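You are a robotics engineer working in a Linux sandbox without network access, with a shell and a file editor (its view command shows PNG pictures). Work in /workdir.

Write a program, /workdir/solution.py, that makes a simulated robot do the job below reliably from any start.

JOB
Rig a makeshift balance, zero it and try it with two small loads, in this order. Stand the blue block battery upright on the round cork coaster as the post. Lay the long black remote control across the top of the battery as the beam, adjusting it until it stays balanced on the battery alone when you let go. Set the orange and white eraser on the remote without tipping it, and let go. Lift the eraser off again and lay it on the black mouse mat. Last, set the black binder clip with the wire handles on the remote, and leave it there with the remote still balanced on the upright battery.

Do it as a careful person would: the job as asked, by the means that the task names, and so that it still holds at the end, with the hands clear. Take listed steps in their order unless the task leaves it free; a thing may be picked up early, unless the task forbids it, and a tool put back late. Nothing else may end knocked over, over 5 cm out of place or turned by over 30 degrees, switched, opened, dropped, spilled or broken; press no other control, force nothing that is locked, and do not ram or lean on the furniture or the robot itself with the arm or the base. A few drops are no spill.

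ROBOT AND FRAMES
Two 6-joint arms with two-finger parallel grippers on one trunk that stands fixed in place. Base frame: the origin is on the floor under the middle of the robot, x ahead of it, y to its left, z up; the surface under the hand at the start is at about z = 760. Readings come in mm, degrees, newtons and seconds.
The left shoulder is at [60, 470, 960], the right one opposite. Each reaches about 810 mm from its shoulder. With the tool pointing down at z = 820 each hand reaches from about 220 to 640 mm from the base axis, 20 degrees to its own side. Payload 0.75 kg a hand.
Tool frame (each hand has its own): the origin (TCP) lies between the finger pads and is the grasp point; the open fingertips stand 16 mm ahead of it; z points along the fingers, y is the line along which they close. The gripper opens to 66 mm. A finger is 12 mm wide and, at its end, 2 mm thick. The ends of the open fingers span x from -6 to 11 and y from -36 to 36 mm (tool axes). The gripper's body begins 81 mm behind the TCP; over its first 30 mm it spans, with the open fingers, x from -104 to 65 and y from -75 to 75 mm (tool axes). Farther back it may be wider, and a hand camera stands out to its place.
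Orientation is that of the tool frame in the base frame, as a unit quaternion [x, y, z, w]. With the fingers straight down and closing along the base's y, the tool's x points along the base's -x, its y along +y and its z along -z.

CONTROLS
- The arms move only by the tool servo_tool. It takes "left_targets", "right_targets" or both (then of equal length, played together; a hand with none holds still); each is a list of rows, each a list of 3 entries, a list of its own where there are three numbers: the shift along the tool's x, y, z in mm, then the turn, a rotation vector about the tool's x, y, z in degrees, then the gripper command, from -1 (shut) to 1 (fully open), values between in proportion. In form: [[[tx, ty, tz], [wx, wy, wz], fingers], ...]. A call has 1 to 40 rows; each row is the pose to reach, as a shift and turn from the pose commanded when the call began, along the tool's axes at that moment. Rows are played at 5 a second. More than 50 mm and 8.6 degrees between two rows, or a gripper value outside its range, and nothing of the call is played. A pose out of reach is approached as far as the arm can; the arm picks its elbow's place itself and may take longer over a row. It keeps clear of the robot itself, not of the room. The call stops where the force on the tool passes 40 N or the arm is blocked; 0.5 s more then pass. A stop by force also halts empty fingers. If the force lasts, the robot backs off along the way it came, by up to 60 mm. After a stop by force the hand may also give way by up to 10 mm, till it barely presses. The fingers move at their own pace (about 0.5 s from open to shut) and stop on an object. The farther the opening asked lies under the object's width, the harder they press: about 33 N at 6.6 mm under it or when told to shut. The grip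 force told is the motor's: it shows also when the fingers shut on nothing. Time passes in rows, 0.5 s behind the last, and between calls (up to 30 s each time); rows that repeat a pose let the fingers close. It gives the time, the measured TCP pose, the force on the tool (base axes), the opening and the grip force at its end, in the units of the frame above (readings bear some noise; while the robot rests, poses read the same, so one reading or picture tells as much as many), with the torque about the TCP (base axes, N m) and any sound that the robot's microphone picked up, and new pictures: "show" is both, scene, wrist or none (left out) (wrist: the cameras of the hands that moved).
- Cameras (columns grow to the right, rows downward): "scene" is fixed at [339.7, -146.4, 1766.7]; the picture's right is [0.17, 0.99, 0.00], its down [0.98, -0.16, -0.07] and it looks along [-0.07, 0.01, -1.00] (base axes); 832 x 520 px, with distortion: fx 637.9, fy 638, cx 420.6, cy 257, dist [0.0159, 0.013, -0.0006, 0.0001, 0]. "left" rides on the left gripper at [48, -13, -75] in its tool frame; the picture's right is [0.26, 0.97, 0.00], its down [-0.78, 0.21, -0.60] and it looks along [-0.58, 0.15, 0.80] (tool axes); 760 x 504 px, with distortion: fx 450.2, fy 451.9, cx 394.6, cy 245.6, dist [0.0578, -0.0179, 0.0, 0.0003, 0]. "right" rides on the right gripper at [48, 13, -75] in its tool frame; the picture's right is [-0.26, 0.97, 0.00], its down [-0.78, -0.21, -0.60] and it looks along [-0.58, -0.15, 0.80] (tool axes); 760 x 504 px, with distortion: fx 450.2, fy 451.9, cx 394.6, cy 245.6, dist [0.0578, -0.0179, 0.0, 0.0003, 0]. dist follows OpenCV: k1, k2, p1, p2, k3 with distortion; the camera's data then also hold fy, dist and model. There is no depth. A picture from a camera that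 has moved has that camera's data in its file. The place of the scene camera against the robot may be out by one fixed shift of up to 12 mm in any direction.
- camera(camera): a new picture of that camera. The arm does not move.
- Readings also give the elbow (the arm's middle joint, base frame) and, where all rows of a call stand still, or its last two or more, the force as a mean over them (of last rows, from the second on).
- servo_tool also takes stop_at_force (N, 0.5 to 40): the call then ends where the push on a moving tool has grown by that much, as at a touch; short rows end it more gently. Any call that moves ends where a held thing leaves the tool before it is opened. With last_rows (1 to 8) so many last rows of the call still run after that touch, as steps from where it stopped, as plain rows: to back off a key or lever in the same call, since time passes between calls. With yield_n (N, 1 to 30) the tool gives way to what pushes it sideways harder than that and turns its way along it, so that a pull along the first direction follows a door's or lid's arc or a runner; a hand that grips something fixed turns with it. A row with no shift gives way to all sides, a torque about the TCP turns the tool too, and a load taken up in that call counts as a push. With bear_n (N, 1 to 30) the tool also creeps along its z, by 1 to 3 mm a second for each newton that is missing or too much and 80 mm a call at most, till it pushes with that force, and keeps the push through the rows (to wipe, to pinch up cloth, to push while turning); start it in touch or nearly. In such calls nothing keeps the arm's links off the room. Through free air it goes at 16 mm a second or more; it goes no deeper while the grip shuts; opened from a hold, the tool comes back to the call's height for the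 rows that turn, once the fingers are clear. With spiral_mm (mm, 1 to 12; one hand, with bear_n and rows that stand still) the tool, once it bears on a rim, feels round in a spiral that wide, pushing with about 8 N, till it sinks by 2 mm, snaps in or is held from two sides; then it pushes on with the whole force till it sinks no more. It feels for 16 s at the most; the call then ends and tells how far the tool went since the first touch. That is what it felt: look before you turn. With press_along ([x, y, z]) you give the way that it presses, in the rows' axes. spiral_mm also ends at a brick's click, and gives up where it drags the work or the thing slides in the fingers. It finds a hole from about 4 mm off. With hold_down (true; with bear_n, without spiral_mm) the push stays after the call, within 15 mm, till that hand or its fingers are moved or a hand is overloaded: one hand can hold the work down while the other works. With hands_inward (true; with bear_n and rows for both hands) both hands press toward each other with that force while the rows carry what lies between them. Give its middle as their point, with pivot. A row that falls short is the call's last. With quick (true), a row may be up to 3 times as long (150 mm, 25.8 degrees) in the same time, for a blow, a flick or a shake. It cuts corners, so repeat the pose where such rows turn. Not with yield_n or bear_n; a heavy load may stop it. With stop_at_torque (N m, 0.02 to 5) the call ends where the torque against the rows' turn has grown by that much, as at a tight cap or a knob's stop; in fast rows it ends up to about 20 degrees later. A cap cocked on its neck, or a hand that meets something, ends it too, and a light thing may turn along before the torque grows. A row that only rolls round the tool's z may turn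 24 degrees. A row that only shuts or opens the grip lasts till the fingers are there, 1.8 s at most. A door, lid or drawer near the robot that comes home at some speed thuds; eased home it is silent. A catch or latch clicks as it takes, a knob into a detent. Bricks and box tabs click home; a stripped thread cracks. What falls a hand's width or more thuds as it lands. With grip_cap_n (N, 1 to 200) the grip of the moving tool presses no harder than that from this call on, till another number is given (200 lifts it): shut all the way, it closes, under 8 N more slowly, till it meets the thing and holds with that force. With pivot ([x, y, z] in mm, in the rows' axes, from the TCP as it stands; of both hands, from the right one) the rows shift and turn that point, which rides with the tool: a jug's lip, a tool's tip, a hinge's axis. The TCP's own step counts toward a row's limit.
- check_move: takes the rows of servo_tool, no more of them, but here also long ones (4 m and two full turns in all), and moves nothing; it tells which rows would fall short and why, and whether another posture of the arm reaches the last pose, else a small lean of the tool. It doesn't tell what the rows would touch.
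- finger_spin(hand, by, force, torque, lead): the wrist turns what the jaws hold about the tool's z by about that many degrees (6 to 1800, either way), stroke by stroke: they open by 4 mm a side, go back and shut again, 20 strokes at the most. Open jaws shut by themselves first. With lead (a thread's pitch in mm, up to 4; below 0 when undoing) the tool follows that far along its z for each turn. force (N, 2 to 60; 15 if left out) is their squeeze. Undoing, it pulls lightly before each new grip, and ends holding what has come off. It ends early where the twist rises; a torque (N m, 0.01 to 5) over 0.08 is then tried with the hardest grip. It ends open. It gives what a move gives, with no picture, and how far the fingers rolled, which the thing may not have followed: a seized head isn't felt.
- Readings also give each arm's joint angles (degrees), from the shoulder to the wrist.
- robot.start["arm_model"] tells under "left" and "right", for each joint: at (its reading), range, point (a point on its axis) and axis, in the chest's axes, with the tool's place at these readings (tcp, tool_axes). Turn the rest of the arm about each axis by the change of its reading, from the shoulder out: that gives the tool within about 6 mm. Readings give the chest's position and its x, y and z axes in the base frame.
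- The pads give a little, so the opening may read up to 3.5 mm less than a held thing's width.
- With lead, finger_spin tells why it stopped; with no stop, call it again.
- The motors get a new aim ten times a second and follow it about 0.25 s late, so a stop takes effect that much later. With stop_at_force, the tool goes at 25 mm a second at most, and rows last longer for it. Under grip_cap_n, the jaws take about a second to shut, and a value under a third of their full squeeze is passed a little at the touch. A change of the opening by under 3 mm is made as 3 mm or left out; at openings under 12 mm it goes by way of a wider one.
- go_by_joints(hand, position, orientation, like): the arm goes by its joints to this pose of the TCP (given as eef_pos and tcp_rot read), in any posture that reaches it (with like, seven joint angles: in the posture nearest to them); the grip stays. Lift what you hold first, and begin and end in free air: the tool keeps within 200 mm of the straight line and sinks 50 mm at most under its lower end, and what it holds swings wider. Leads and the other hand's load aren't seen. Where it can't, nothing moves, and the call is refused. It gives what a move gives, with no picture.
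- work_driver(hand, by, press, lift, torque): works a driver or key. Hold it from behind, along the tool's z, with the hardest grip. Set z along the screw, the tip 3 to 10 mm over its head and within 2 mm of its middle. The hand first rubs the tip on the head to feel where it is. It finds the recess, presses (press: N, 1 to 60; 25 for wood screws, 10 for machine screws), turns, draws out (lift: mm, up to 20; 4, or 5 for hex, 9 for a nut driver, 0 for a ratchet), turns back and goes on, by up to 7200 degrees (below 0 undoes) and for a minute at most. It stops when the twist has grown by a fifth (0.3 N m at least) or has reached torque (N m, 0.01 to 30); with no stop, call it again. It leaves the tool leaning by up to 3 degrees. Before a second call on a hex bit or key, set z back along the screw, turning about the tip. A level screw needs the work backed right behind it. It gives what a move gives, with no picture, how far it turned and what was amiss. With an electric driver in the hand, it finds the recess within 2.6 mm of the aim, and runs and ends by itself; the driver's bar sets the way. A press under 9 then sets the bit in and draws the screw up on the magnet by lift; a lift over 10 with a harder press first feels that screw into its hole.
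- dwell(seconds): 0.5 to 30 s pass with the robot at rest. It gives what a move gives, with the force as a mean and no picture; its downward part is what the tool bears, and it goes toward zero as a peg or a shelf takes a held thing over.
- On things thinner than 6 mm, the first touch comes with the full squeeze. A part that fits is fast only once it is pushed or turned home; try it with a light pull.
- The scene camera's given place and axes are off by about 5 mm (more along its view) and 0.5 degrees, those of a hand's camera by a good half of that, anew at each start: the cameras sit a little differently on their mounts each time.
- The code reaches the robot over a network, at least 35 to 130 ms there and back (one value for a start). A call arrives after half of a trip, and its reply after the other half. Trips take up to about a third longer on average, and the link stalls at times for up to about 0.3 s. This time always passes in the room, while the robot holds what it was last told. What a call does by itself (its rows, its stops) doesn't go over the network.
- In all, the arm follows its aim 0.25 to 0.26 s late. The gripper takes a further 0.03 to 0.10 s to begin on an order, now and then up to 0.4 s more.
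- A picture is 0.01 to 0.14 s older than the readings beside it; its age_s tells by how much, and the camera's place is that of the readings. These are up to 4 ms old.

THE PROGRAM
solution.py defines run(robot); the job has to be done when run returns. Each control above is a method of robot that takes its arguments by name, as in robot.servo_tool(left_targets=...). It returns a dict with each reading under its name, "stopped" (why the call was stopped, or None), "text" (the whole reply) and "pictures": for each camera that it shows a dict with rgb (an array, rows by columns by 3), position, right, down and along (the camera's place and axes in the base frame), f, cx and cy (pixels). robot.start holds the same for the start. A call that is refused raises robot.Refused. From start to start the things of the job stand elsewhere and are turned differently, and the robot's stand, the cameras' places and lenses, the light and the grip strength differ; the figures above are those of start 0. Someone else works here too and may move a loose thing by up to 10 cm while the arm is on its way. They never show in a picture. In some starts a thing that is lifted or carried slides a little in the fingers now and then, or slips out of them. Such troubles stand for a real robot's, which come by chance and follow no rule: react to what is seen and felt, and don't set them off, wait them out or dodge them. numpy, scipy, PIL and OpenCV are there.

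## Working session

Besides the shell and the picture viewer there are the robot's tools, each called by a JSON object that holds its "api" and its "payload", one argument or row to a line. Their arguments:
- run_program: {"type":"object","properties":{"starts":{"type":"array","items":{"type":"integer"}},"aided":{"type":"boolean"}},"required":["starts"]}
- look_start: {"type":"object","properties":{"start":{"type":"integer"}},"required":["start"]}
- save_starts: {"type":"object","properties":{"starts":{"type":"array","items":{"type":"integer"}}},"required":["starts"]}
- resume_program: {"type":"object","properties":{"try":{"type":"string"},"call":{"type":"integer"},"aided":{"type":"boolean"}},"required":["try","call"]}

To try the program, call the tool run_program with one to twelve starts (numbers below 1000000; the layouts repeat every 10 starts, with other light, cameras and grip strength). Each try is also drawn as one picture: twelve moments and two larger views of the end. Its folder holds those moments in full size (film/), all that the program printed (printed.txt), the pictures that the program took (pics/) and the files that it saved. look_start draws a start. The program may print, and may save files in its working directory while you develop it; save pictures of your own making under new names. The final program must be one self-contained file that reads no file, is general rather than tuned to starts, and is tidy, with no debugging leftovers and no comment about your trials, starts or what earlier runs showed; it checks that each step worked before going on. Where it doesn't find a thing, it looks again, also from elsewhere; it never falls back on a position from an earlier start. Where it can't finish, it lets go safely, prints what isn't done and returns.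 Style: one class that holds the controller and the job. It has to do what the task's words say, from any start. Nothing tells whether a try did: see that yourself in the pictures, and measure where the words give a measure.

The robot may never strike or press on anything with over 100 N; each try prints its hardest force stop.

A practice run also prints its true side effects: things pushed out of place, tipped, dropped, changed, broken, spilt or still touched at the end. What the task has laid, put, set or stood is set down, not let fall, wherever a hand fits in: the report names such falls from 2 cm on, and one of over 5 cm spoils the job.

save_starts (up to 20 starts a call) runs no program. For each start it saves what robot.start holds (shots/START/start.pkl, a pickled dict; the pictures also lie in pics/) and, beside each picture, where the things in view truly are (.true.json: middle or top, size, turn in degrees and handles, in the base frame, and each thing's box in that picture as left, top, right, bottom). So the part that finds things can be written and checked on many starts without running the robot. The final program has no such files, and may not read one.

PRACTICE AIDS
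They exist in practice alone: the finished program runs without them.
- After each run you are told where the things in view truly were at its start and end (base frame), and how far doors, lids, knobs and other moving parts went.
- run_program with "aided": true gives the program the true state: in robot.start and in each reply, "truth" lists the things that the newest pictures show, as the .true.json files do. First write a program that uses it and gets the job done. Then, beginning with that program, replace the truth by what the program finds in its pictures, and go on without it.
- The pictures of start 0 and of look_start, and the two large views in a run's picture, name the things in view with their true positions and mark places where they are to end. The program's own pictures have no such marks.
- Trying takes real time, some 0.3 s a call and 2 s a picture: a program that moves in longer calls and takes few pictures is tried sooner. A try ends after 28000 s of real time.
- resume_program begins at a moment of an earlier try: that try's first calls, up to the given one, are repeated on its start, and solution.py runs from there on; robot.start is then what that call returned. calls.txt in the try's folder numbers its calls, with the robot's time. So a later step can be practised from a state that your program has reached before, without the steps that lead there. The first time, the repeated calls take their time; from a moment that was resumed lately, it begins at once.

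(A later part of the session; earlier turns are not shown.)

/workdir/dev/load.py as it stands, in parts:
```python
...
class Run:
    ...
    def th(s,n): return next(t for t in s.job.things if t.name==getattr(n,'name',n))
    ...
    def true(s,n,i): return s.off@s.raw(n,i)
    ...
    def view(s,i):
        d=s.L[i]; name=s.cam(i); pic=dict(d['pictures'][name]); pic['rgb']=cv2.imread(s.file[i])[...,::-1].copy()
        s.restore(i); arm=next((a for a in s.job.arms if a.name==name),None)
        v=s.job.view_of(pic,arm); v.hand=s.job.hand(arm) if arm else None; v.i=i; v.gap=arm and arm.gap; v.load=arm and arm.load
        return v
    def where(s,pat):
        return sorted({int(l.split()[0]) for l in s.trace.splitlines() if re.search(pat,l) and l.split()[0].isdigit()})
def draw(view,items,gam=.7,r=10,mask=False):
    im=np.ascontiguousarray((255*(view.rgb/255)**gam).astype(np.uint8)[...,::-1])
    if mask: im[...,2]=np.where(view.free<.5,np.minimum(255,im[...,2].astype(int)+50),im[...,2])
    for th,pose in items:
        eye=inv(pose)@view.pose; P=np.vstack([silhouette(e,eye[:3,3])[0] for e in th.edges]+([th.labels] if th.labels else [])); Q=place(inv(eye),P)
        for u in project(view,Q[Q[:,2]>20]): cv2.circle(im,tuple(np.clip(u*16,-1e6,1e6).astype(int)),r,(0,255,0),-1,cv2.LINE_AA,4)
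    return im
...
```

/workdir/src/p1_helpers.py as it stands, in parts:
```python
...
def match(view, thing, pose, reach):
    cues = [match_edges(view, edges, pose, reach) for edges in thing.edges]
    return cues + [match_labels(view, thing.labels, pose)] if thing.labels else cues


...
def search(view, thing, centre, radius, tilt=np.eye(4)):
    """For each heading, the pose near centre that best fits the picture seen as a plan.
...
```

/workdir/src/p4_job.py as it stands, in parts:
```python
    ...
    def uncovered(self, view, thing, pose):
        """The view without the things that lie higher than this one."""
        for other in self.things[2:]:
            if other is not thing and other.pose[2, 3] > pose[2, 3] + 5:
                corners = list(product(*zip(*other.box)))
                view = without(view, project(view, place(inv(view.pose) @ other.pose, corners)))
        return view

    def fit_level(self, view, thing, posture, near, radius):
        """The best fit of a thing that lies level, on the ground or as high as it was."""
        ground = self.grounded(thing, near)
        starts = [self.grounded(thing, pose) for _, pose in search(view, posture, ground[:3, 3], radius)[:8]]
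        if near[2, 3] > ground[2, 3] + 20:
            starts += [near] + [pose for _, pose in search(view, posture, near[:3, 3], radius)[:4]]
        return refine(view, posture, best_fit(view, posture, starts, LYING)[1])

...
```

```bash
cd /workdir; cat src/p4_job.py; cat dev/harness.py
```

```text
    # ------------------------------------------------------------ finding things

    def grounded(self, thing, pose):
        """A level pose on the desk, the mat or the coaster, whichever lies under this one."""
        height = DESK
        if (abs(place(inv(self.mat.pose), pose[:3, 3])[:2]) < self.mat.size[:2] / 2).all():
            height += self.mat.top
        if thing is not self.coaster and norm((pose - self.coaster.pose)[:2, 3]) < self.coaster.size[0] / 2:
            height += self.coaster.top
        return facing((*pose[:2, 3], height), heading_of(pose))

    def uncovered(self, view, thing, pose):
        """The view without the things that lie higher than this one."""
        for other in self.things[2:]:
            if other is not thing and other.pose[2, 3] > pose[2, 3] + 5:
                corners = list(product(*zip(*other.box)))
                view = without(view, project(view, place(inv(view.pose) @ other.pose, corners)))
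        return view

    def fit_level(self, view, thing, posture, near, radius):
        """The best fit of a thing that lies level, on the ground or as high as it was."""
        ground = self.grounded(thing, near)
        starts = [self.grounded(thing, pose) for _, pose in search(view, posture, ground[:3, 3], radius)[:8]]
        if near[2, 3] > ground[2, 3] + 20:
            starts += [near] + [pose for _, pose in search(view, posture, near[:3, 3], radius)[:4]]
        return refine(view, posture, best_fit(view, posture, starts, LYING)[1])

    def fit_leaning(self, view, thing, posture, near, radius):
        """The best fit of a thing that leans on something. Being freer, it has to match better."""
        ground = self.grounded(thing, near)
        tilts = [frame((0, 0, 4 + abs(roll) * RAD * posture.size[1] / 2), (roll, 0, 0)) for roll in (0, -25, 25)]
        starts = [pose for tilt in tilts for _, pose in search(view, posture, ground[:3, 3], radius, tilt)[:4]]
        matched, pose = refine(view, posture, best_fit(view, posture, starts, LEANING, (20, 12, 7, 4, 3))[1])
        return matched * (matched > 0.6), pose

    def spot(self, view, thing, near, radius):
        """Whether the view shows a thing within radius of a pose. If so, its pose and posture are taken over."""
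        view = self.uncovered(view, thing, near)
        for method in (self.fit_level, self.fit_leaning):
            fits = [(*method(view, thing, posture, near, radius), posture) for posture in thing.postures]
            matched, pose, posture = max(fits, key=lambda found: found[0] + 0.1 * (found is fits[0]))
            if matched > posture.enough:
                vars(thing).update(vars(posture), pose=pose)
                return True
        return False

    def still_there(self, view, thing, within=5):
        """Whether the view shows a thing near its last pose. If so, the new pose is taken over."""
        matched, pose = refine(self.uncovered(view, thing, thing.pose), thing, thing.pose)
        if matched < 0.75 * thing.enough or norm((pose - thing.pose)[:3, 3]) > within:
            return False
        thing.pose = pose
        return True

    def guesses(self, thing):
        """Where to look for a thing, and from how far aside: at its last place, then farther afield."""
        yield thing.pose, 0
        yield thing.pose, 30
        for arm in self.arms:
            self.rest(arm)
        ground = self.grounded(thing, thing.pose)
        yield search(self.look(), thing, ground[:3, 3], 200)[0][1], -20
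        for centre, way in product((ground, self.mat.pose), range(0, 360, 60)):
            yield facing(centre[:3, 3], way) @ frame((90, 0, 0)), 0

    def locate(self, arm, thing):
        """Finds a thing with a hand's camera, and goes on until it has seen it from close by."""
        for guess, swing in self.guesses(thing):
            arm.opening = 66
            for _ in range(3):
                point = guess[:3, 3]
                goal = self.vantage(arm, point, self.outward(arm, point) + swing, 5, 120 + 0.4 * thing.size[0])
                if self.strain(arm, goal) > 400:
                    break
                self.travel(arm, goal)
                if not self.spot(self.look(arm), thing, guess, 110):
                    break
                guess = thing.pose
                if norm(guess[:3, 3] - point) < 30:
                    return
        raise RuntimeError(f'the {thing.name} was not found')

    # ------------------------------------------------------------ taking and setting down

    def reach_for(self, arm, thing, grip):
        """Brings the open fingers round a thing, and sees to it that it is between them."""
        clear = thing.top - thing.grip
        arm.opening = thing.size[1] + 14
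        self.travel(arm, thing.pose @ raised(grip, clear + 20, back=18))
        if self.still_there(self.look(arm), thing, 10):
            for height, tolerance in ((clear + 8, (2.5, 1.5, 3)), (5, (2, 1, 2)), (0, (1.5, 0.6, 0.8))):
                self.settle(arm, thing.pose @ raised(grip, height), tolerance)
            if self.still_there(self.look(arm), thing, 4):
                return
        raise RuntimeError(f'the {thing.name} is not where it was')

    def take(self, arm, thing, targets):
        """Picks a thing up in a way that suits one of the targets. Gives that target."""
        grip, target = self.plan(arm, thing, targets)
        self.reach_for(arm, thing, grip)
        self.set_fingers(arm, 0, grip_cap_n=thing.force)
        held = inv(self.hand(arm)) @ thing.pose
        pitch = np.arctan2(held[0, 2], held[2, 2]) / RAD
        arm.hold = frame(held[:3, 3] * (1, 0, 1), (0, pitch, 0)) @ frame(turn=(0, 0, 180 * (held[1, 1] < 0)))
        arm.load, thing.support = thing, None
        thing.taken_from.append(thing.pose)
        if not self.holds(arm):
            self.let_go(arm)
            raise RuntimeError(f'the fingers did not close on the sides of the {thing.name}')
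        self.move(arm, raised(self.hand(arm), HOVER), 5)
        self.check_load(arm)
        return target

    @staticmethod
    def holds(arm):
        return abs(arm.gap + 1 - arm.load.size[1]) < 3

    def check_load(self, arm):
        """Looks whether the load has slid in the fingers, and if so, how it lies in them now."""
        load, view = arm.load, self.look(arm)
        if not self.holds(arm):
            raise RuntimeError(f'the {load.name} has slipped')
        matched, _ = fit(view, load, load.pose, FAST)
        tips = frame(inv(arm.hold)[:3, 3])
        for spread, pitches in ((SLIDING, [0]), (PIVOTING, [0, -8, 8])):
            starts = [load.pose @ tips @ frame((x, 0, z), (0, pitch, 0)) @ inv(tips)
                      for x, z, pitch in product((0, -4, 4), (0, -3), pitches)]
            better, pose = best_fit(view, load, starts, spread)
            if better > matched + 0.15:
                matched, arm.hold, load.pose = better, inv(self.hand(arm)) @ pose, pose
        if matched < 0.6 * load.enough:
            raise RuntimeError(f'the {load.name} has slid too far in the fingers')
        return view

    def check_load_and_support(self, arm, support):
        view = self.check_load(arm)
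        if support is not self.mat and not self.still_there(view if arm is self.right else self.look(self.right), support):
            raise RuntimeError(f'the {support.name} has moved')

    def set_down(self, arm, target, support, tolerance):
        """Lowers the load until the support bears it, and lets go if it is then at the target."""
        seat = inv(support.pose) @ target
        for _ in range(5):
            self.travel(arm, raised(target, HOVER) @ inv(arm.hold))
            self.check_load_and_support(arm, support)
            if arm is self.right:
                target = support.pose @ seat
            goal, way = target @ inv(arm.hold), self.shoulder_way(arm)
            self.settle(arm, raised(goal, 8), (2, 1.5, 2))
            self.settle(arm, frame(way * 4 / way[2]) @ goal, (*tolerance, 1))
            self.lower_to_touch(arm, goal)
            self.check_load_and_support(arm, support)
            if (abs(self.miss(arm, target @ inv(arm.hold))) < (*2.5 * np.array(tolerance), 5)).all():
                load = arm.load
                self.let_go(arm)
                load.pose, load.support = raised(load.pose, target[2, 3] - load.pose[2, 3]), support
                return
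        raise RuntimeError(f'the {arm.load.name} could not be set down on the {support.name}')

    def let_go(self, arm):
        load, arm.load = arm.load, None
        self.set_fingers(arm, min(max(arm.gap, load.size[1]) + 12, 66))
        self.move(arm, raised(self.hand(arm), load.top - load.grip + 20), 6)

    def clear_hands(self):
        """Puts back what a hand still holds, and takes both hands away."""
        for arm in self.arms:
            load = arm.load
            if load and arm.gap > 3:
                goal = load.taken_from[-1] @ inv(arm.hold)
                for height in (HOVER, 8):
                    self.travel(arm, raised(goal, height))
                self.lower_to_touch(arm, goal)
                self.let_go(arm)
            elif load:
                arm.load = None
                above_beam = rests_on(self.remote, self.battery) and norm((load.pose - self.remote.pose)[:2, 3]) < 25
                level = facing((*load.pose[:2, 3], top_of(self.remote)[2]), heading_of(load.pose))
                load.pose = level if above_beam else self.grounded(load, load.pose)
            self.move(arm, raised(self.hand(arm), np.clip(CRUISE - self.hand(arm)[2, 3], 0, 60)), 10)
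            self.rest(arm)

    # ------------------------------------------------------------ putting things right

    def free_spot(self, thing):
        """A point on the near half of the mat, well away from all other things."""
        grid = np.array(list(product(range(-90, 1, 15), range(-45, 91, 15), [self.mat.top])))
        spots = place(self.mat.pose, grid)
        room = np.min([distances(spots, other.pose, other.box) for other in self.things[1:] if other is not thing], 0)
        return spots[(np.minimum(room, 70) - 0.1 * norm(grid, axis=1)).argmax()]

    def shift(self, arm, thing, targets):
        """Takes a thing to one of these places on the ground, high over whatever lies between."""
        target = self.take(arm, thing, targets)
        self.move(arm, raised(self.hand(arm), max(DESK + 90 - self.hand(arm)[2, 3], 0)), 10)
        self.set_down(arm, target, self.mat, (3, 3))

    def put_aside(self, thing):
        """Takes the remote back to where it first lay, or a load to a free place on the mat."""
        if thing is self.remote:
            self.rest(self.right)
            self.locate(self.left, thing)
            self.shift(self.left, thing, both_ways(thing.taken_from[0]))
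            self.rest(self.left)
        else:
            self.locate(self.right, thing)
            self.shift(self.right, thing, all_ways(self.free_spot(thing)))

    def raise_battery(self):
        """Lays the toppled battery on the bare mat with its terminals to the left, and stands it up from there."""
        arm, battery, spot = self.right, self.battery, self.free_spot(self.battery)
        ready = facing(spot, self.outward(arm, spot) + 90)
        self.shift(arm, battery, both_ways(ready))
        self.locate(arm, battery)
        view = self.look(arm)
        battery.pose = max(both_ways(battery.pose), key=lambda pose: glint(view, battery, pose))
        if battery.pose[:3, 0] @ ready[:3, 0] < 0:
            self.shift(arm, battery, [ready])
        self.shift(arm, battery, [pose @ inv(battery.upright) for pose in both_ways(ready)])
        vars(battery).update(vars(BATTERY), pose=self.grounded(battery, battery.pose @ battery.upright))

    # ------------------------------------------------------------ the job

    @staticmethod
    def across(support):
        return both_ways(facing(top_of(support), heading_of(support.pose) + 90))

    def post_heading(self):
        """The battery's heading that puts its terminals in line with the left arm, which lays the beam."""
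        return self.outward(self.left, self.coaster.pose[:3, 3]) + 90

    def stand_battery(self):
        self.locate(self.right, self.coaster)
        self.locate(self.right, self.battery)
        if self.battery.upright is not None:
            self.raise_battery()
            return
        target = self.take(self.right, self.battery, both_ways(facing(top_of(self.coaster), self.post_heading())))
        self.set_down(self.right, target, self.coaster, (2, 2))

    def lay_remote(self):
        """The left hand measures the post from where it will lay the beam, while the right one keeps watch."""
        self.rest(self.right)
        grip, target = self.plan(self.left, self.remote, self.across(self.battery))
        middle = place(self.battery.pose, self.battery.size * (0, 0, 0.5))
        laying, aside = facing(middle, heading_of(target @ grip), tilt_of(grip)), inv(self.left.fingers)[1, 3]
        for distance in (55, 80, 110):
            self.travel(self.left, laying @ frame((-distance / 2, -aside, distance)))
            if self.still_there(self.look(self.left), self.battery, 10):
                break
        else:
            raise RuntimeError('the left hand does not see the battery')
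        self.locate(self.left, self.remote)
        target = self.take(self.left, self.remote, self.across(self.battery))
        self.travel(self.right, self.vantage(self.right, middle, self.post_heading(), 35, 180))
        self.set_down(self.left, target, self.battery, (2, 0.5))
        self.rest(self.left)

    def move_load(self, load, targets, support, tolerance):
        """Takes a load to one of the targets. Where the beam bars the way to it, that comes off first."""
        self.locate(self.right, load)
        grip, _ = self.plan(self.right, load, targets)
        balls = hand_balls(load.pose @ grip, load.size[1] + 14)
        if load.pose[2, 3] < self.remote.pose[2, 3] and clearance(balls, self.remote.pose, self.remote.box) < 0:
            self.put_aside(self.remote)
            self.put_aside(load)
        else:
            self.set_down(self.right, self.take(self.right, load, targets), support, tolerance)

    def set_eraser(self):
        self.move_load(self.eraser, self.across(self.remote), self.remote, (1, 1.5))

    def remove_eraser(self):
        self.move_load(self.eraser, all_ways(self.free_spot(self.eraser)), self.mat, (3, 3))

    def set_clip(self):
        self.move_load(self.clip, [pose @ CLIP_SEAT for pose in self.across(self.remote)], self.remote, (1, 1.5))

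    def seen_on(self, thing, support):
        """Whether a thing was set down on a support, and is seen to be still there."""
        if thing.support is support:
            self.locate(self.right, thing)
            thing.support = support if rests_on(thing, support) else None
        return thing.support is support

    def progress(self):
        """How many steps are done, as the cameras show it now."""
        if not self.calibrated:
            return 0
        if not self.seen_on(self.remote, self.battery):
            self.clear_coaster()
            stands = self.seen_on(self.battery, self.coaster)
            return 2 if stands and abs(wrap(heading_of(self.battery.pose) - self.post_heading(), 180)) < 15 else 1
        self.eraser_tried = self.eraser_tried or self.seen_on(self.eraser, self.remote)
        if not self.eraser_tried:
            return 3
        if not self.seen_on(self.eraser, self.mat):
            return 4
        return 6 if self.seen_on(self.clip, self.remote) else 5

    def clear_coaster(self):
        """With the beam down, the loads have to be tried anew, and what has fallen near the post has to go."""
        self.eraser_tried = False
        for load in (self.eraser, self.clip):
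            if load.pose[2, 3] > DESK + 50:
                load.pose, load.support = self.grounded(load, load.pose), None
        for thing in (self.remote, self.eraser, self.clip):
            near = distances(top_of(self.coaster), thing.pose, thing.box) < (110 if thing is self.remote else 45)
            if thing.taken_from and near:
                self.put_aside(thing)

    def run(self):
        actions = [self.survey, self.stand_battery, self.lay_remote, self.set_eraser, self.remove_eraser, self.set_clip]
        done, clear = 0, False
        for _ in range(TRIES):
            try:
                if not clear:
                    self.clear_hands()
                clear, done = True, self.progress()
                if done == len(STEPS):
                    break
                actions[done]()
            except (RuntimeError, self.robot.Refused) as trouble:
                print(f'Setback: {trouble}')
                clear = False
        try:
            self.clear_hands()
        except (RuntimeError, self.robot.Refused) as trouble:
            print(f'The hands could not be taken away: {trouble}')
        print('The job is done.' if done == len(STEPS) else 'Not done: ' + '; '.join(STEPS[done:]) + '.')


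def run(robot):
    BalanceJob(robot).run()


# ======== dev harness ========
import pickle, traceback, time
np.set_printoptions(suppress=True,linewidth=250,precision=1,floatmode='fixed',sign=' ',legacy='1.25')
TN={'mouse mat':'mouse mat','coaster':'coaster','battery':'block battery','remote control':'remote control','eraser':'eraser','binder clip':'binder clip'}
def snapshot(job):
    return dict(poses={t.name:t.pose for t in job.things},post={t.name:[k for k,p in enumerate(t.postures) if p.edges is t.edges][0] for t in job.things},flags=(job.calibrated,job.eraser_tried),
                arms={a.name:dict(vars(a),load=a.load and a.load.name,lead=dict(a.lead)) for a in job.arms})
class Spy:
    def __init__(s,r):
        s.r=r; s.start=r.start; s.Refused=r.Refused; s.log=[dict(r.start,call='start')]; s.truth={}; s.f=open('trace.txt','w'); s.clock=0; s.job=None; s.ref={}; s.events=[]; s.upd(r.start)
    def event(s,*w):
        line='%d %.0fs '%(len(s.log)-1,s.clock)+' '.join(str(x) for x in w); s.events.append(line); print('EVENT',line,file=s.f,flush=True)
    def upd(s,o):
        for t in o.get('truth') or []:
            if t['name'] in TN.values(): s.truth[t['name']]=dict(t,n=len(s.log)-1)
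    def watch(s):
        j=s.job
        for th in j.things:
            t=s.truth.get(TN[th.name])
            if t is None or t['n']!=len(s.log)-1: continue
            arm=next((a for a in j.arms if a.load is th),None); c=place(j.off,t['centre']); key=arm and arm.name; tl=t['tilt']
            if arm:
                h=j.hand(arm); c=place(inv(h),c); tl=round(tl-tilt_of(h@arm.hold))
            old=s.ref.get(th.name)
            if old is None or old[0]!=key: s.ref[th.name]=(key,c,tl,t['yaw']); continue
            if norm(c-old[1])>4 or abs(tl-old[2])>3:
                s.event('SLID' if arm else 'MOVED',th.name,(c-old[1]).round(0),'tilt %s>%s yaw %s>%s'%(old[2],t['tilt'],old[3],t['yaw']),'at',t['centre']); s.ref[th.name]=(key,c,tl,t['yaw'])
    def __getattr__(s,k):
        def f(**kw):
            if s.job and s.job.calibrated: s.watch()
            o=getattr(s.r,k)(**kw); d={a:b for a,b in o.items() if a!='text'}; d['call']=k; d['kw']=kw
            if s.job: d['state']=snapshot(s.job)
            s.log.append(d); s.upd(o); s.clock=o.get('clock',s.clock)
            if o.get('stopped'): s.event('STOP',o['stopped'][:110])
            for l in o['text'].splitlines():
                if 'sound' in l or 'hear' in l or 'short' in l: s.event('TEXT',l[:150])
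            return o
        return f
_best_fit,_fit=best_fit,fit; LAST=[]
def best_fit(*a):
    r=_best_fit(*a); LAST.append(r[0]); return r
class Dev(BalanceJob):
    off=np.eye(4)
    def note(s,*w):
        print('%3d %5.0f'%(len(s.robot.log)-1,s.robot.clock),*[('%.2f'%x if isinstance(x,(float,np.floating)) else x) for x in w],file=s.robot.f,flush=True)
    def tp(s,n):
        t=s.robot.truth.get(TN[n.name])
        if t is None: return None
        p=facing([*t['centre'][:2],t['centre'][2]-t['size'][2]/2],t['yaw']+(180 if n is s.eraser else 90))
        return p@frame((-15,0,0)) if n is s.clip else p
    def err(s,th,pose):
        if pose is None: return 'None'
        t=s.robot.truth.get(TN[th.name]); o='at %s %.0f tilt %.1f'%(pose[:3,3],heading_of(pose),tilt_of(pose))
        if t is None or t['n']<len(s.robot.log)-1: return o
        d=inv(pose)@s.off@s.tp(th); return o+' | true-est %s yaw %.0f tilt %s'%(d[:3,3],wrap(heading_of(d),180),t['tilt'])
    def survey(s):
        super().survey()
        for a in s.arms: s.note(a.name,a.errors,numbers(inv(TOOL_TO_HAND)@a.mount@a.fingers))
        s.note('views',len(s.survey_views),[(round(share(v,s.mat,s.mat.pose),2),round(share(v,s.coaster,s.coaster.pose),2)) for v in s.survey_views])
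        if s.robot.truth:
            c=s.tp(s.coaster); y=wrap(heading_of(s.mat.pose)+1.2,180)
            s.off=frame(s.coaster.pose[:3,3],(0,0,y))@frame(-c[:3,3]); s.note('frame off',(s.coaster.pose-c)[:3,3],y)
    def still_there(s,view,th,*a,**k):
        r=super().still_there(view,th,*a,**k); s.note('  measure',view.arm and view.arm.name,th.name,LAST[-1],s.err(th,th.pose if r else None)); return r
    def spot(s,view,th,*a,**k):
        n=len(LAST); r=super().spot(view,th,*a,**k); s.note('  spot',view.arm and view.arm.name,th.name,'/'.join('%.2f'%x for x in LAST[n+1::2]),s.err(th,th.pose if r else None)); return r
    def plan(s,arm,th,targets):
        g,t=super().plan(arm,th,targets); s.note('plan',th.name,'lean %.0f heading %.0f>%.0f strain %.0f %.0f'%(-np.arcsin(np.clip(-g[2,0],-1,1))/RAD,heading_of(th.pose@g),heading_of(t@g),s.strain(arm,th.pose@g,th),s.strain(arm,t@g,th))); return g,t
    def check_load(s,arm):
        old=arm.hold; th=arm.load; LAST.append(-1.)
        try: v=super().check_load(arm)
        finally: s.note('  load',th.name,'gap',arm.gap,'loose',LAST[-1],s.err(th,th.pose))
        s.note('     tight',fit(v,th,s.hand(arm)@old,FAST)[0])
        if arm.hold is not old: s.robot.event('refit',th.name,numbers(inv(old)@arm.hold))
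        return v
    def lower_to_touch(s,arm,goal):
        n=len(s.robot.log); h=s.miss(arm,goal); super().lower_to_touch(arm,goal); s.note('touch',len(s.robot.log)-n,'steps',h,'>',s.miss(arm,goal))
    def progress(s):
        r=super().progress(); s.note('PROGRESS',r); return r
    def clear_hands(s):
        s.note('clear hands'); super().clear_hands()
def run(robot):
    spy=Spy(robot); job=Dev(spy); spy.job=job; t0=time.time()
    try: job.run()
    except Quit: pass
    except Exception: traceback.print_exc(); traceback.print_exc(file=spy.f)
    finally:
        print('calls',len(spy.log),'pictures',sum(1 for d in spy.log if d.get('pictures')),'real %.0f s'%(time.time()-t0),'events',len(spy.events)); spy.f.close()
        for d in spy.log:
            for p in (d.get('pictures') or {}).values(): p['rgb']=None
        pickle.dump(spy.log,open('log.pkl','wb'))
# ---- fault injection: DROP = {layout key: (thing, part of the carry, extra lean)}
DROP={375.9:('battery',.25,35,10,0),418.1:('battery',.6,0,0,0),382.6:('remote control',.55,0,0,0),296.3:('remote control',.85,0,0,0),300.0:('eraser',.82,0,0,0),297.7:('binder clip',.55,0,0,0)}; ONLY_VIEWS=False
_travel=BalanceJob.travel
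def travel(s,arm,goal):
    plan=getattr(s,'drop',None)
    if plan and arm.load and arm.load.name==plan[0] and norm((goal-s.hand(arm))[:2,3])>25:
        s.drop=None; start=s.hand(arm); k=plan[1]; h=max(start[2,3],goal[2,3])
        p=start[:3,3]*(1-k)+goal[:3,3]*k; p[2]=h+plan[3]
        _travel(s,arm,facing(p,heading_of(start)+k*wrap(heading_of(goal)-heading_of(start))+plan[4],tilt_of(start)+plan[2]))
        s.robot.event('INJECT',plan); s.set_fingers(arm,66); s.set_fingers(arm,0); views(s,arm); raise RuntimeError('injected drop')
    _travel(s,arm,goal)
Dev.travel=travel
_init=BalanceJob.__init__
def init(s,robot):
    _init(s,robot); key=round(robot.start['right_eef_pos'][0],1)
    print('key',key); s.drop=DROP.get(key)
Dev.__init__=init

class Quit(Exception): pass
def views(s,arm):
    if not ONLY_VIEWS: return
    th=arm.load; s.clear_hands(); s.look(); s.note('truth',s.robot.truth[TN[th.name]])
    p=place(s.off,s.robot.truth[TN[th.name]]['centre'])
    for a in (s.right,s.left):
        for swing,d in ((0,120+.4*th.size[0]),(45,120),(-45,120),(0,50)):
            g=s.vantage(a,p,s.outward(a,p)+swing,5,d)
            if s.strain(a,g)<400: s.travel(a,g); s.look(a); s.note('fallen view',a.name,swing,d)
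        s.rest(a)
    raise Quit
```

```bash
cd /workdir; cp -r src dev/src_v31; cat dev/t_piv.py; cat dev/load.py; ls runs | tail -30; for n in battery remote eraser binder coaster; do echo $n $(grep -h "spot .* $n" runs/01[5-9]*/trace.txt runs/020*/trace.txt | grep -v None | grep -oP ' \K[0-9]\.[0-9]{2}(?=[/ ])' | head -0); done; grep -h "  spot" runs/01[5-9]*/trace.txt runs/020*/trace.txt | head -5
```

```text
from load import *
LV=(('sink',(.4,.3,5,.2,.3,.3),[0],(0,-4),[0]),('piv',(.4,.3,5,.2,10,.3),[0],(0,-4),[0,-8,8]),('free',PIVOTING,(0,-4,4),(0,-4),[0,-8,8]))
def go(R,i,hold0=None):
    j=R.job; v=R.view(i); arm=v.arm; load=arm.load
    hold0=arm.hold if hold0 is None else hold0; p0=j.hand(arm)@hold0; tips=frame(inv(hold0)[:3,3]); T=R.true(load,i)
    o='%s %d %s fast %.2f err %s'%(R.name[-3:],i,load.name[:4],fit(v,load,p0,FAST)[0],(inv(p0)@T)[:3,3][[0,2]].round(1))
    for name,spread,X,Z,P in LV:
        m,p=best_fit(v,load,[p0@tips@frame((x,0,z),(0,pi,0))@inv(tips) for x,z,pi in product(X,Z,P)],spread)
        o+=' | %s %.2f %s'%(name,m,numbers(inv(p0)@p)[[0,2,4]].round(1))
    print(o)
if sys.argv[1]=='x':
    R=Run('020_start118'); R.view(335); h=R.job.right.hold
    for i in (335,338,366,388): go(R,i,h)
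    for i in (634,639,659): go(R,i)
else:
  for run in sys.argv[1:]:
    R=Run(run)
    for i in R.where('  load'):
        k=max(x for x in R.idx if x<=i and R.L[x]['state']['arms'][R.cam(x)]['load']); go(R,k)
import sys,pickle,json,time,glob,os,re
exec(''.join(open(f).read() for f in sorted(glob.glob('/workdir/src/p[0-9]*.py'))))
sys.path.insert(0,'/workdir/dev'); from mont import mont
np.set_printoptions(suppress=True,linewidth=190,precision=2,floatmode='fixed',sign=' ')
TN={'mouse mat':'mouse mat','coaster':'coaster','battery':'block battery','remote control':'remote control','eraser':'eraser','binder clip':'binder clip'}
ERASER=POSTURES[4][0]
class Run:
    def __init__(s,run):
        s.name=run; s.dir='/workdir/runs/'+run; s.L=pickle.load(open(s.dir+'/log.pkl','rb'))
        files=[f for f in sorted(glob.glob(s.dir+'/pics/*.png'),key=lambda f:int(os.path.basename(f).split('_')[0])) if not os.path.basename(f).startswith('000')]
        s.idx=[i for i,d in enumerate(s.L) if i and d.get('pictures')]
        files=files[len(files)-len(s.idx):]
        s.file=dict(zip(s.idx,files)); s.job=BalanceJob(Record(start=s.L[0]))
        t=open(s.dir+'/trace.txt').read(); s.trace=t
        m=re.search(r'(\d+) +\d+ frame off \[(.*?)\] (\S+)',t); s.cal=int(m.group(1)) if m else 0
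        s.after=[i for i in s.idx if i>s.cal]; s.off=np.eye(4)
        if s.after and m:
            st=s.L[s.after[0]]['state']; c=s.raw(COASTER,s.cal)
            if c is not None: s.off=frame(st['poses']['coaster'][:3,3],(0,0,float(m.group(3))))@frame(-c[:3,3])
    def th(s,n): return next(t for t in s.job.things if t.name==getattr(n,'name',n))
    def cam(s,i): return list(s.L[i]['pictures'])[0]
    def rec(s,n,i):
        for d in s.L[i::-1]:
            for t in d.get('truth') or []:
                if t['name']==TN[n.name]: return t
    def fresh(s,n,i): return any(t['name']==TN[n.name] for t in s.L[i].get('truth') or [])
    def raw(s,n,i):
        t=s.rec(n,i)
        if t is None: return None
        p=facing([*t['centre'][:2],t['centre'][2]-t['size'][2]/2],t['yaw']+(180 if n.name=='eraser' else 90))
        return p@frame((-15,0,0)) if n.name=='binder clip' else p
    def true(s,n,i): return s.off@s.raw(n,i)
    def restore(s,i):
        st=s.L[i]['state']
        for t in s.job.things: vars(t).update(vars(t.postures[st.get('post',{}).get(t.name,0)]),pose=st['poses'].get(t.name))
        for a in s.job.arms:
            vars(a).update(st['arms'][a.name])
            if isinstance(a.load,str): a.load=s.th(a.load)
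            elif a.load: a.hold=a.load.pose; a.load=s.th(a.load); a.load.pose=s.job.hand(a)@a.hold
    def view(s,i):
        d=s.L[i]; name=s.cam(i); pic=dict(d['pictures'][name]); pic['rgb']=cv2.imread(s.file[i])[...,::-1].copy()
        s.restore(i); arm=next((a for a in s.job.arms if a.name==name),None)
        v=s.job.view_of(pic,arm); v.hand=s.job.hand(arm) if arm else None; v.i=i; v.gap=arm and arm.gap; v.load=arm and arm.load
        return v
    def where(s,pat):
        return sorted({int(l.split()[0]) for l in s.trace.splitlines() if re.search(pat,l) and l.split()[0].isdigit()})
def draw(view,items,gam=.7,r=10,mask=False):
    im=np.ascontiguousarray((255*(view.rgb/255)**gam).astype(np.uint8)[...,::-1])
    if mask: im[...,2]=np.where(view.free<.5,np.minimum(255,im[...,2].astype(int)+50),im[...,2])
    for th,pose in items:
        eye=inv(pose)@view.pose; P=np.vstack([silhouette(e,eye[:3,3])[0] for e in th.edges]+([th.labels] if th.labels else [])); Q=place(inv(eye),P)
        for u in project(view,Q[Q[:,2]>20]): cv2.circle(im,tuple(np.clip(u*16,-1e6,1e6).astype(int)),r,(0,255,0),-1,cv2.LINE_AA,4)
    return im
def crop(im,view,p,w=130,h=None,k=2):
    u=project(view,place(inv(view.pose),p)); h=h or w
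    return cv2.resize(cv2.getRectSubPix(im,(2*w,2*h),tuple(map(float,u))),None,fx=k,fy=k,interpolation=cv2.INTER_CUBIC)
OLD=('012_start0','013_start1','013_start2','013_start3','013_start4','013_start6')
014_start9
015_start100
015_start101
015_start102
015_start103
015_start104
015_start105
015_start106
015_start107
015_start108
015_start109
016_start111
016_start112
016_start113
016_start114
016_start117
016_start118
017_start111
017_start112
017_start113
017_start114
018_start0
019_start111
019_start112
019_start113
019_start114
020_start111
020_start114
020_start117
020_start118
battery
remote
eraser
binder
coaster
 45   104   spot right coaster 0.86 at [429.2  -6.6 762.6] -1 tilt 0.1 | true-est [ 0.0  0.0  0.4] yaw 1 tilt 0
 48   108   spot right battery 1.00/0.41/0.46 at [ 408.3 -127.6  763.3] -180 tilt 0.1 | true-est [-0.9 -1.0 -0.3] yaw -0 tilt 0
 69   168   spot right coaster 0.83 at [429.5  -6.7 762.8] -2 tilt 0.1 | true-est [-0.3  0.1  0.2] yaw 2 tilt 0
 72   172   spot right battery 0.39/0.92/0.48 at [401.8 -99.9 762.9] 9 tilt 0.0 | true-est [ -1.5   0.5 -14.9] yaw 0 tilt 90
109   244   spot right battery 0.38/1.00/0.61 at [ 420.0 -119.8  762.2] 134 tilt 0.0 | true-est [  2.9  -0.3 -14.2] yaw 0 tilt 90
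```

```bash
cd /workdir; grep -h "plan" runs/01[5-9]*/trace.txt runs/020*/trace.txt | awk '{print $4, $(NF-1), $NF}' | sort | uniq -c | sort -k2,2 -k3,3n | awk '$3>0 || $4>0' | head -60
```

```text
      6 battery 0 127
      1 battery 75 127
      1 battery 79 127
      1 battery 83 127
      1 battery 88 127
      1 battery 94 127
      1 battery 98 127
      1 battery 104 127
      1 battery 112 127
      1 battery 119 127
      1 battery 120 127
      1 battery 121 127
      1 battery 122 127
      1 battery 123 0
      4 battery 124 0
      1 battery 125 0
      1 battery 125 127
      1 battery 127 0
      1 battery 127 130
      2 battery 127 127
      2 battery 128 127
      1 battery 129 1
      1 battery 129 127
      1 battery 131 127
      1 binder 0 1
      2 binder 1 0
      1 binder 12 1
      1 binder 30 16
      1 binder 31 1
      2 binder 35 0
      1 binder 36 43
      2 binder 39 3
      1 binder 45 0
      1 binder 4669 8
      1 binder 4729 8
      1 eraser 0 10
      1 eraser 0 138
      1 eraser 0 333
      1 eraser 0 38
      1 eraser 0 45
      1 eraser 0 55
      1 eraser 0 9
      2 eraser 0 2
      2 eraser 1 0
      2 eraser 2 0
      1 eraser 5 328
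      2 remote 0 1
      4 remote 0 3
      9 remote 0 2
      1 remote 5 0
      1 remote 98 0
      1 remote 225 0
      1 remote 951 0
      1 remote 987 0
      1 remote 1018 7
      5 remote 1125 0
```

```bash
cd /workdir; python3 - <<'E'
import re,glob,collections
S=collections.defaultdict(list)
for f in sorted(glob.glob('runs/01[5-9]*/trace.txt')+glob.glob('runs/020*/trace.txt')):
    for l in open(f):
        m=re.search(r'spot (\w+) (\w+)\D*? ([\d./]+) at .*true-est \[(.*?)\]',l)
        if m:
            sc=[float(x) for x in m.group(3).split('/')]; e=[float(x) for x in m.group(4).split()]
            S[m.group(2)].append((max(sc),round((e[0]**2+e[1]**2)**.5),f.split('/')[1][:3]+f.split('/')[1][-3:],l.split()[0]))
for k,v in S.items(): print(k,len(v),sorted(v)[:14])
E
grep -n "plan remote" runs/020_start118/trace.txt runs/020_start114/trace.txt runs/019_start114/trace.txt runs/019_start113/trace.txt
```

```text
coaster 35 [(0.8, 0, '019111', '804'), (0.8, 0, '019111', '848'), (0.8, 0, '019111', '902'), (0.81, 0, '019111', '930'), (0.81, 1, '019111', '579'), (0.81, 1, '019111', '601'), (0.82, 0, '019111', '916'), (0.82, 0, '020114', '47'), (0.82, 1, '019111', '560'), (0.83, 0, '019111', '69'), (0.83, 0, '019111', '819'), (0.83, 0, '019111', '862'), (0.83, 0, '019111', '876'), (0.83, 1, '019111', '833')]
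battery 57 [(0.72, 2, '019111', '933'), (0.8, 3, '019112', '81'), (0.8, 3, '019112', '96'), (0.82, 2, '019112', '115'), (0.82, 2, '019112', '78'), (0.83, 1, '020117', '277'), (0.83, 3, '019112', '172'), (0.84, 2, '019112', '132'), (0.88, 2, '019111', '956'), (0.88, 2, '020117', '282'), (0.89, 1, '019113', '82'), (0.9, 1, '019113', '154'), (0.9, 1, '020118', '479'), (0.9, 2, '020117', '323')]
remote 51 [(0.55, 2, '020118', '571'), (0.56, 2, '020117', '158'), (0.58, 1, '020118', '245'), (0.59, 2, '020117', '163'), (0.6, 1, '020117', '160'), (0.62, 1, '020118', '208'), (0.63, 1, '020118', '291'), (0.63, 2, '020117', '190'), (0.63, 2, '020118', '317'), (0.64, 1, '020118', '528'), (0.64, 2, '019112', '374'), (0.64, 2, '020117', '459'), (0.65, 2, '019112', '337'), (0.65, 2, '019113', '257')]
eraser 35 [(0.76, 1, '020117', '239'), (0.86, 0, '019112', '303'), (0.86, 0, '019113', '211'), (0.86, 1, '020111', '250'), (0.87, 1, '019113', '200'), (0.88, 0, '020111', '334'), (0.88, 0, '020111', '375'), (0.88, 0, '020117', '139'), (0.88, 1, '019113', '342'), (0.88, 1, '020117', '506'), (0.88, 1, '020118', '210'), (0.88, 1, '020118', '293'), (0.88, 1, '020118', '319'), (0.88, 1, '020118', '419')]
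binder 17 [(0.5, 124, '020118', '423'), (0.55, 123, '020118', '468'), (0.56, 124, '020118', '614'), (0.56, 125, '020118', '425'), (0.58, 124, '020118', '666'), (0.6, 124, '020118', '427'), (0.61, 88, '020118', '421'), (0.69, 2, '020118', '322'), (0.75, 2, '020117', '508'), (0.79, 1, '019112', '379'), (0.81, 1, '019112', '426'), (0.81, 2, '020117', '464'), (0.84, 1, '019113', '344'), (0.84, 2, '020118', '296')]
runs/020_start118/trace.txt:24: 95   199 plan remote control lean 24 heading -78>-49 strain 5 0
runs/020_start118/trace.txt:27:101   216 plan remote control lean 24 heading -79>-49 strain 0 0
runs/020_start118/trace.txt:46:154   328 plan remote control lean 24 heading -79>-49 strain 0 0
runs/020_start118/trace.txt:51:166   367 plan remote control lean 24 heading -58>-49 strain 225 0
runs/020_start118/trace.txt:154:431   842 plan remote control lean 24 heading -48>-79 strain 0 0
runs/020_start118/trace.txt:170:481   960 plan remote control lean 24 heading -79>-49 strain 0 0
runs/020_start118/trace.txt:173:487   977 plan remote control lean 24 heading -79>-49 strain 0 0
runs/020_start118/trace.txt:222:618  1224 plan remote control lean 24 heading -48>-79 strain 0 0
runs/020_start118/trace.txt:239:679  1356 plan remote control lean 24 heading -79>-49 strain 0 0
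runs/020_start118/trace.txt:242:685  1373 plan remote control lean 24 heading -79>-48 strain 0 0
runs/020_start118/trace.txt:265:737  1477 plan remote control lean 24 heading -78>-49 strain 0 0
runs/020_start118/trace.txt:269:745  1498 plan remote control lean 24 heading -88>-48 strain 1125 0
runs/020_start118/trace.txt:275:779  1574 plan remote control lean 15 heading -88>-79 strain 1125 0
runs/020_start118/trace.txt:289:845  1692 plan remote control lean 15 heading -86>-79 strain 1125 0
runs/020_start118/trace.txt:294:871  1750 plan remote control lean 15 heading -86>-79 strain 1125 0
runs/020_start118/trace.txt:300:897  1807 plan remote control lean 15 heading -86>-79 strain 1125 0
runs/020_start118/trace.txt:309:940  1894 plan remote control lean 36 heading -87>-79 strain 1018 7
runs/020_start114/trace.txt:24: 85   189 plan remote control lean 15 heading -83>-54 strain 0 0
runs/020_start114/trace.txt:27: 91   206 plan remote control lean 15 heading -82>-54 strain 0 0
runs/019_start113/trace.txt:24: 84   178 plan remote control lean 27 heading -77>-56 strain 0 0
runs/019_start113/trace.txt:27: 90   196 plan remote control lean 27 heading -76>-56 strain 0 0
runs/019_start113/trace.txt:38:116   271 plan remote control lean 9 heading -63>-76 strain 98 0
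runs/019_start113/trace.txt:50:156   356 plan remote control lean 27 heading -76>-56 strain 0 0
runs/019_start113/trace.txt:53:162   374 plan remote control lean 27 heading -76>-56 strain 0 0
```

```bash
cd /workdir; grep -h "spot.*remote" runs/020_start117/trace.txt runs/020_start118/trace.txt runs/020_start114/trace.txt | cut -c1-150 | head -70; cat dev/t_spot.py
```

```text
 93   209   spot left remote control 0.93 at [ 334.8  176.1  760.3] 95 tilt 0.0 | true-est [ 1.3  0.2  0.2] yaw -0 tilt 0
137   294   spot right remote control 0.69 at [484.2  -9.3 817.3] 132 tilt 0.3 | true-est [ 1.9  1.1  0.2] yaw -0 tilt 0
158   358   spot right remote control 0.56 at [451.8 -34.0 768.6] 123 tilt 0.0 | true-est [ 1.8 -0.2 -0.1] yaw -0 tilt 0
160   364   spot right remote control 0.60 at [451.9 -32.7 768.8] 123 tilt 0.0 | true-est [ 0.7  0.6 -0.3] yaw -0 tilt 0
163   377   spot left remote control 0.59 at [451.9 -33.5 768.8] 123 tilt 0.0 | true-est [ 1.5  0.2 -0.3] yaw -0 tilt 0
190   436   spot left remote control 0.63 at [456.7 -27.9 768.8] 122 tilt 0.0 | true-est [ 1.6 -0.2 -0.3] yaw 0 tilt 0
331   704   spot left remote control 0.95 at [ 334.0  177.3  760.2] 94 tilt 0.0 | true-est [ 1.1 -0.5  0.3] yaw 0 tilt 0
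383   806   spot right remote control 0.69 at [481.3  -8.4 817.5] 132 tilt 0.0 | true-est [ 1.4  0.4 -0.0] yaw 0 tilt 0
420   877   spot right remote control 0.66 at [481.0  -8.4 817.6] 132 tilt 0.1 | true-est [ 1.2  0.2 -0.1] yaw -1 tilt 0
459   951   spot right remote control 0.64 at [481.0  -9.2 817.4] 132 tilt 0.0 | true-est [ 1.8 -0.4  0.1] yaw -1 tilt 0
504  1033   spot right remote control 0.71 at [481.4  -8.6 817.3] 132 tilt 0.1 | true-est [ 1.6  0.3  0.1] yaw -1 tilt 0
101   216   spot left remote control 0.98 at [ 326.8  175.8  760.5] -79 tilt 0.0 | true-est [-0.7 -0.1 -0.0] yaw 0 tilt 0
160   345   spot left remote control 0.24/0.50 None
162   353   spot left remote control 0.44/0.44 None
166   367   spot left remote control 0.33/0.65 at [ 393.2   56.4  772.0] -58 tilt 20.1 | true-est [-1.1 -3.5 -1.4] yaw 1 tilt 20
208   448   spot right remote control 0.62 at [478.7  -2.9 816.9] -49 tilt 0.0 | true-est [-0.8 -0.8  0.5] yaw -0 tilt 0
245   518   spot right remote control 0.58 at [478.8  -3.1 817.0] -48 tilt 0.0 | true-est [-1.1 -0.7  0.5] yaw -0 tilt 0
291   601   spot right remote control 0.63 at [479.0  -3.1 816.8] -48 tilt 0.1 | true-est [-1.2 -0.8  0.7] yaw -0 tilt 0
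317   672   spot right remote control 0.63 at [479.2  -2.9 816.9] -49 tilt 0.1 | true-est [-1.2 -1.1  0.6] yaw -0 tilt 0
417   799   spot right remote control 0.70 at [479.6  -2.2 817.0] -48 tilt 0.0 | true-est [-1.1 -0.5  0.5] yaw -1 tilt 0
431   842   spot left remote control 0.77 at [479.5  -3.0 816.9] -48 tilt 0.0 | true-est [-1.6  0.2  0.6] yaw -1 tilt 0
487   977   spot left remote control 0.97 at [ 327.2  176.1  760.7] -79 tilt 0.0 | true-est [-0.4 -0.6 -0.2] yaw 0 tilt 0
528  1054   spot right remote control 0.64 at [479.0  -2.2 816.8] -48 tilt 0.0 | true-est [-1.3 -0.7  0.7] yaw -0 tilt 0
571  1127   spot right remote control 0.55 at [479.2  -1.9 817.1] -48 tilt 0.1 | true-est [-1.3 -1.1  0.3] yaw -0 tilt 0
609  1195   spot right remote control 0.65 at [479.2  -1.9 816.8] -48 tilt 0.1 | true-est [-1.3 -1.1  0.7] yaw -0 tilt 0
618  1224   spot left remote control 0.75 at [479.7  -2.4 817.0] -48 tilt 0.0 | true-est [-2.0 -1.2  0.5] yaw -0 tilt 0
685  1373   spot left remote control 0.95 at [ 329.0  172.4  760.6] -79 tilt 0.0 | true-est [-1.1 -0.3 -0.1] yaw -0 tilt 0
743  1494   spot left remote control 0.66 at [ 377.4  108.9  760.9] -88 tilt 0.1 | true-est [-2.9 -2.4  1.6] yaw -1 tilt 1
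745  1498   spot left remote control 0.65 at [ 376.2  110.4  761.2] -88 tilt 0.0 | true-est [-1.3 -1.2  1.3] yaw -0 tilt 1
779  1574   spot left remote control 0.66 at [ 376.3  110.3  761.1] -88 tilt 0.0 | true-est [-1.4 -1.4  1.4] yaw -0 tilt 1
845  1692   spot left remote control 0.66 at [ 383.5  113.7  761.0] -86 tilt 0.0 | true-est [-1.1 -1.5  0.5] yaw -1 tilt 1
871  1750   spot left remote control 0.68 at [ 383.4  113.4  761.2] -86 tilt 0.0 | true-est [-1.4 -1.4  0.3] yaw -1 tilt 1
897  1807   spot left remote control 0.69 at [ 383.0  113.6  761.1] -86 tilt 0.0 | true-est [-1.2 -1.0  0.4] yaw -1 tilt 1
940  1894   spot left remote control 0.68 at [ 382.1  123.4  761.1] -87 tilt 0.0 | true-est [-0.4 -1.2  0.4] yaw -1 tilt 1
 91   206   spot left remote control 0.98 at [ 278.4  190.3  760.0] -82 tilt 0.0 | true-est [-0.7  1.0  0.5] yaw -0 tilt 0
117   280   spot left remote control 0.15/0.18 None
119   289   spot left remote control 0.21/0.23 None
123   306   spot left remote control 0.49/0.45 None
125   314   spot left remote control 0.18/0.29 None
127   322   spot left remote control 0.36/0.39 None
129   330   spot left remote control 0.21/0.29 None
131   337   spot left remote control 0.22/0.27 None
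133   345   spot left remote control 0.15/0.38 None
135   353   spot left remote control 0.22/0.34 None
137   361   spot left remote control 0.24/0.30 None
139   368   spot left remote control 0.21/0.26 None
141   376   spot left remote control 0.19/0.23 None
143   384   spot left remote control 0.16/0.43 None
145   392   spot left remote control 0.22/0.40 None
148   401   spot left remote control 0.27/0.35 None
153   423   spot left remote control 0.15/0.19 None
155   431   spot left remote control 0.18/0.27 None
159   447   spot left remote control 0.47/0.45 None
161   455   spot left remote control 0.22/0.33 None
163   463   spot left remote control 0.35/0.43 None
165   471   spot left remote control 0.29/0.31 None
167   479   spot left remote control 0.20/0.33 None
169   486   spot left remote control 0.20/0.23 None
171   494   spot left remote control 0.24/0.31 None
173   501   spot left remote control 0.31/0.31 None
175   510   spot left remote control 0.19/0.23 None
177   518   spot left remote control 0.17/0.21 None
179   525   spot left remote control 0.15/0.38 None
181   533   spot left remote control 0.28/0.39 None
184   544   spot left remote control 0.24/0.37 None
189   566   spot left remote control 0.14/0.26 None
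191   574   spot left remote control 0.18/0.26 None
195   592   spot left remote control 0.48/0.43 None
197   603   spot left remote control 0.16/0.32 None
199   611   spot left remote control 0.32/0.44 None
from load import *
ims=[]
for s in map(int,sys.argv[1:]):
    R=Run('017_start%d'%s); j=R.job; th=j.battery if s<113 else j.remote
    W=R.where('fallen view'); rec=R.rec(th,W[-1]); c=place(R.off,rec['centre']); print(rec)
    for i in W:
        v=R.view(i); t0=time.time(); g=j.grounded(th,frame(c+(10,-10,0)))
        u=j.uncovered(v,th,g)
        o=' '.join('%.2f'%m(u,th,p,g,110)[0] for m in (j.fit_level,j.fit_leaning) for p in th.postures)
        t0=time.time(); ok=j.spot(v,th,g,110)
        print(s,i,v.arm.name,o,ok,th.size,'err',place(th.pose,th.size*(0,0,.5))-c,'tilt %.0f head %.0f'%(tilt_of(th.pose),heading_of(th.pose)),[round(glint(v,th,p)) for p in both_ways(th.pose)] if s<113 else '','%.1fs'%(time.time()-t0))
        ims.append(cv2.resize(crop(draw(v,[(th,th.pose)],r=10),v,c,w=150 if s<113 else 200,h=120 if s<113 else 160,k=1),(380,304)))
while len(ims)%4: ims.append(ims[0]*0)
cv2.imwrite('/tmp/a%d.png'%s,np.vstack([np.hstack(ims[k:k+4]) for k in range(0,len(ims),4)]))
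```

```bash
cd /workdir/dev; cat > t_rem.py <<'E'
from load import *
ims=[]
for run in sys.argv[1:]:
    R=Run(run); j=R.job; th=j.remote; o=[]
    for i in R.where('spot.*remote')[:14]:
        v=R.view(i); T=R.true(th,i); near=th.pose
        u=j.uncovered(v,th,near)
        m,p=j.fit_level(u,th,th.postures[0],near,110)
        parts=[round((abs(a)<1.2).sum()/max(c,40),2) for a,_,c in match(u,th,p,4)]
        o.append('%d%s %.2f%s e%.0f'%(i,v.arm.name[0],m,[float(x) for x in parts],norm((p-T)[:3,3])))
        if m<.6 and norm((p-T)[:3,3])<5 and len(ims)<4: ims.append(draw(u,[(th,p)],mask=True))
    print(run,' | '.join(o))
while len(ims)%2 or not ims: ims.append(np.zeros((504,760,3),np.uint8))
cv2.imwrite('/tmp/a.png',np.vstack([np.hstack(ims[k:k+2]) for k in range(0,len(ims),2)]))
E
python3 t_rem.py 020_start118 020_start117 020_start114 019_start112 019_start113 020_start111
```

```text
020_start118 101l 0.98[1.0, 0.97] e1 | 160l 0.24[0.24, 0.25] e44 | 162l 0.44[0.56, 0.31] e143 | 166l 0.20[0.13, 0.28] e32 | 208r 0.62[0.33, 0.91] e1 | 245r 0.58[0.29, 0.88] e1 | 291r 0.63[0.33, 0.94] e2 | 317r 0.63[0.33, 0.94] e2 | 417r 0.70[0.4, 1.0] e1 | 431l 0.77[0.54, 1.0] e2 | 487l 0.97[1.0, 0.94] e1 | 528r 0.64[0.37, 0.91] e2 | 571r 0.55[0.27, 0.83] e2 | 609r 0.65[0.34, 0.97] e2
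020_start117 93l 0.93[0.89, 0.97] e1 | 137r 0.69[0.42, 0.97] e2 | 158r 0.56[0.19, 0.94] e2 | 160r 0.60[0.24, 0.97] e1 | 163l 0.59[0.24, 0.94] e2 | 190l 0.63[0.25, 1.0] e2 | 331l 0.95[0.93, 0.97] e1 | 383r 0.69[0.42, 0.97] e1 | 420r 0.66[0.35, 0.96] e1 | 459r 0.64[0.32, 0.97] e2 | 504r 0.71[0.46, 0.96] e2
020_start114 91l 0.98[1.0, 0.97] e1 | 117l 0.15[0.12, 0.18] e91 | 119l 0.21[0.05, 0.38] e107 | 123l 0.35[0.48, 0.22] e119 | 125l 0.23[0.11, 0.36] e51 | 127l 0.19[0.11, 0.28] e96 | 129l 0.29[0.52, 0.06] e132 | 131l 0.16[0.07, 0.25] e105 | 133l 0.16[0.07, 0.25] e131 | 135l 0.19[0.07, 0.31] e72 | 137l 0.19[0.05, 0.33] e63 | 139l 0.18[0.14, 0.23] e101 | 141l 0.23[0.18, 0.28] e100 | 143l 0.13[0.1, 0.16] e127
019_start112 265l 0.98[1.0, 0.97] e1 | 301r 0.68[0.36, 1.0] e2 | 337r 0.65[0.35, 0.96] e2 | 374r 0.64[0.31, 0.97] e3 | 422r 0.68[0.37, 1.0] e2
019_start113 90l 0.98[0.99, 0.97] e1 | 114l 0.21[0.12, 0.31] e29 | 116l 0.31[0.17, 0.44] e24 | 162l 0.98[0.99, 0.97] e1 | 198r 0.67[0.38, 0.97] e2 | 209r 0.68[0.42, 0.94] e2 | 257r 0.65[0.3, 1.0] e2 | 293r 0.69[0.41, 0.97] e2 | 340r 0.67[0.38, 0.96] e1
020_start111 206l 0.97[1.0, 0.94] e2 | 248r 0.72[0.44, 1.0] e2 | 292r 0.66[0.35, 0.96] e1 | 332r 0.67[0.34, 1.0] e2 | 373r 0.71[0.41, 1.0] e1
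```

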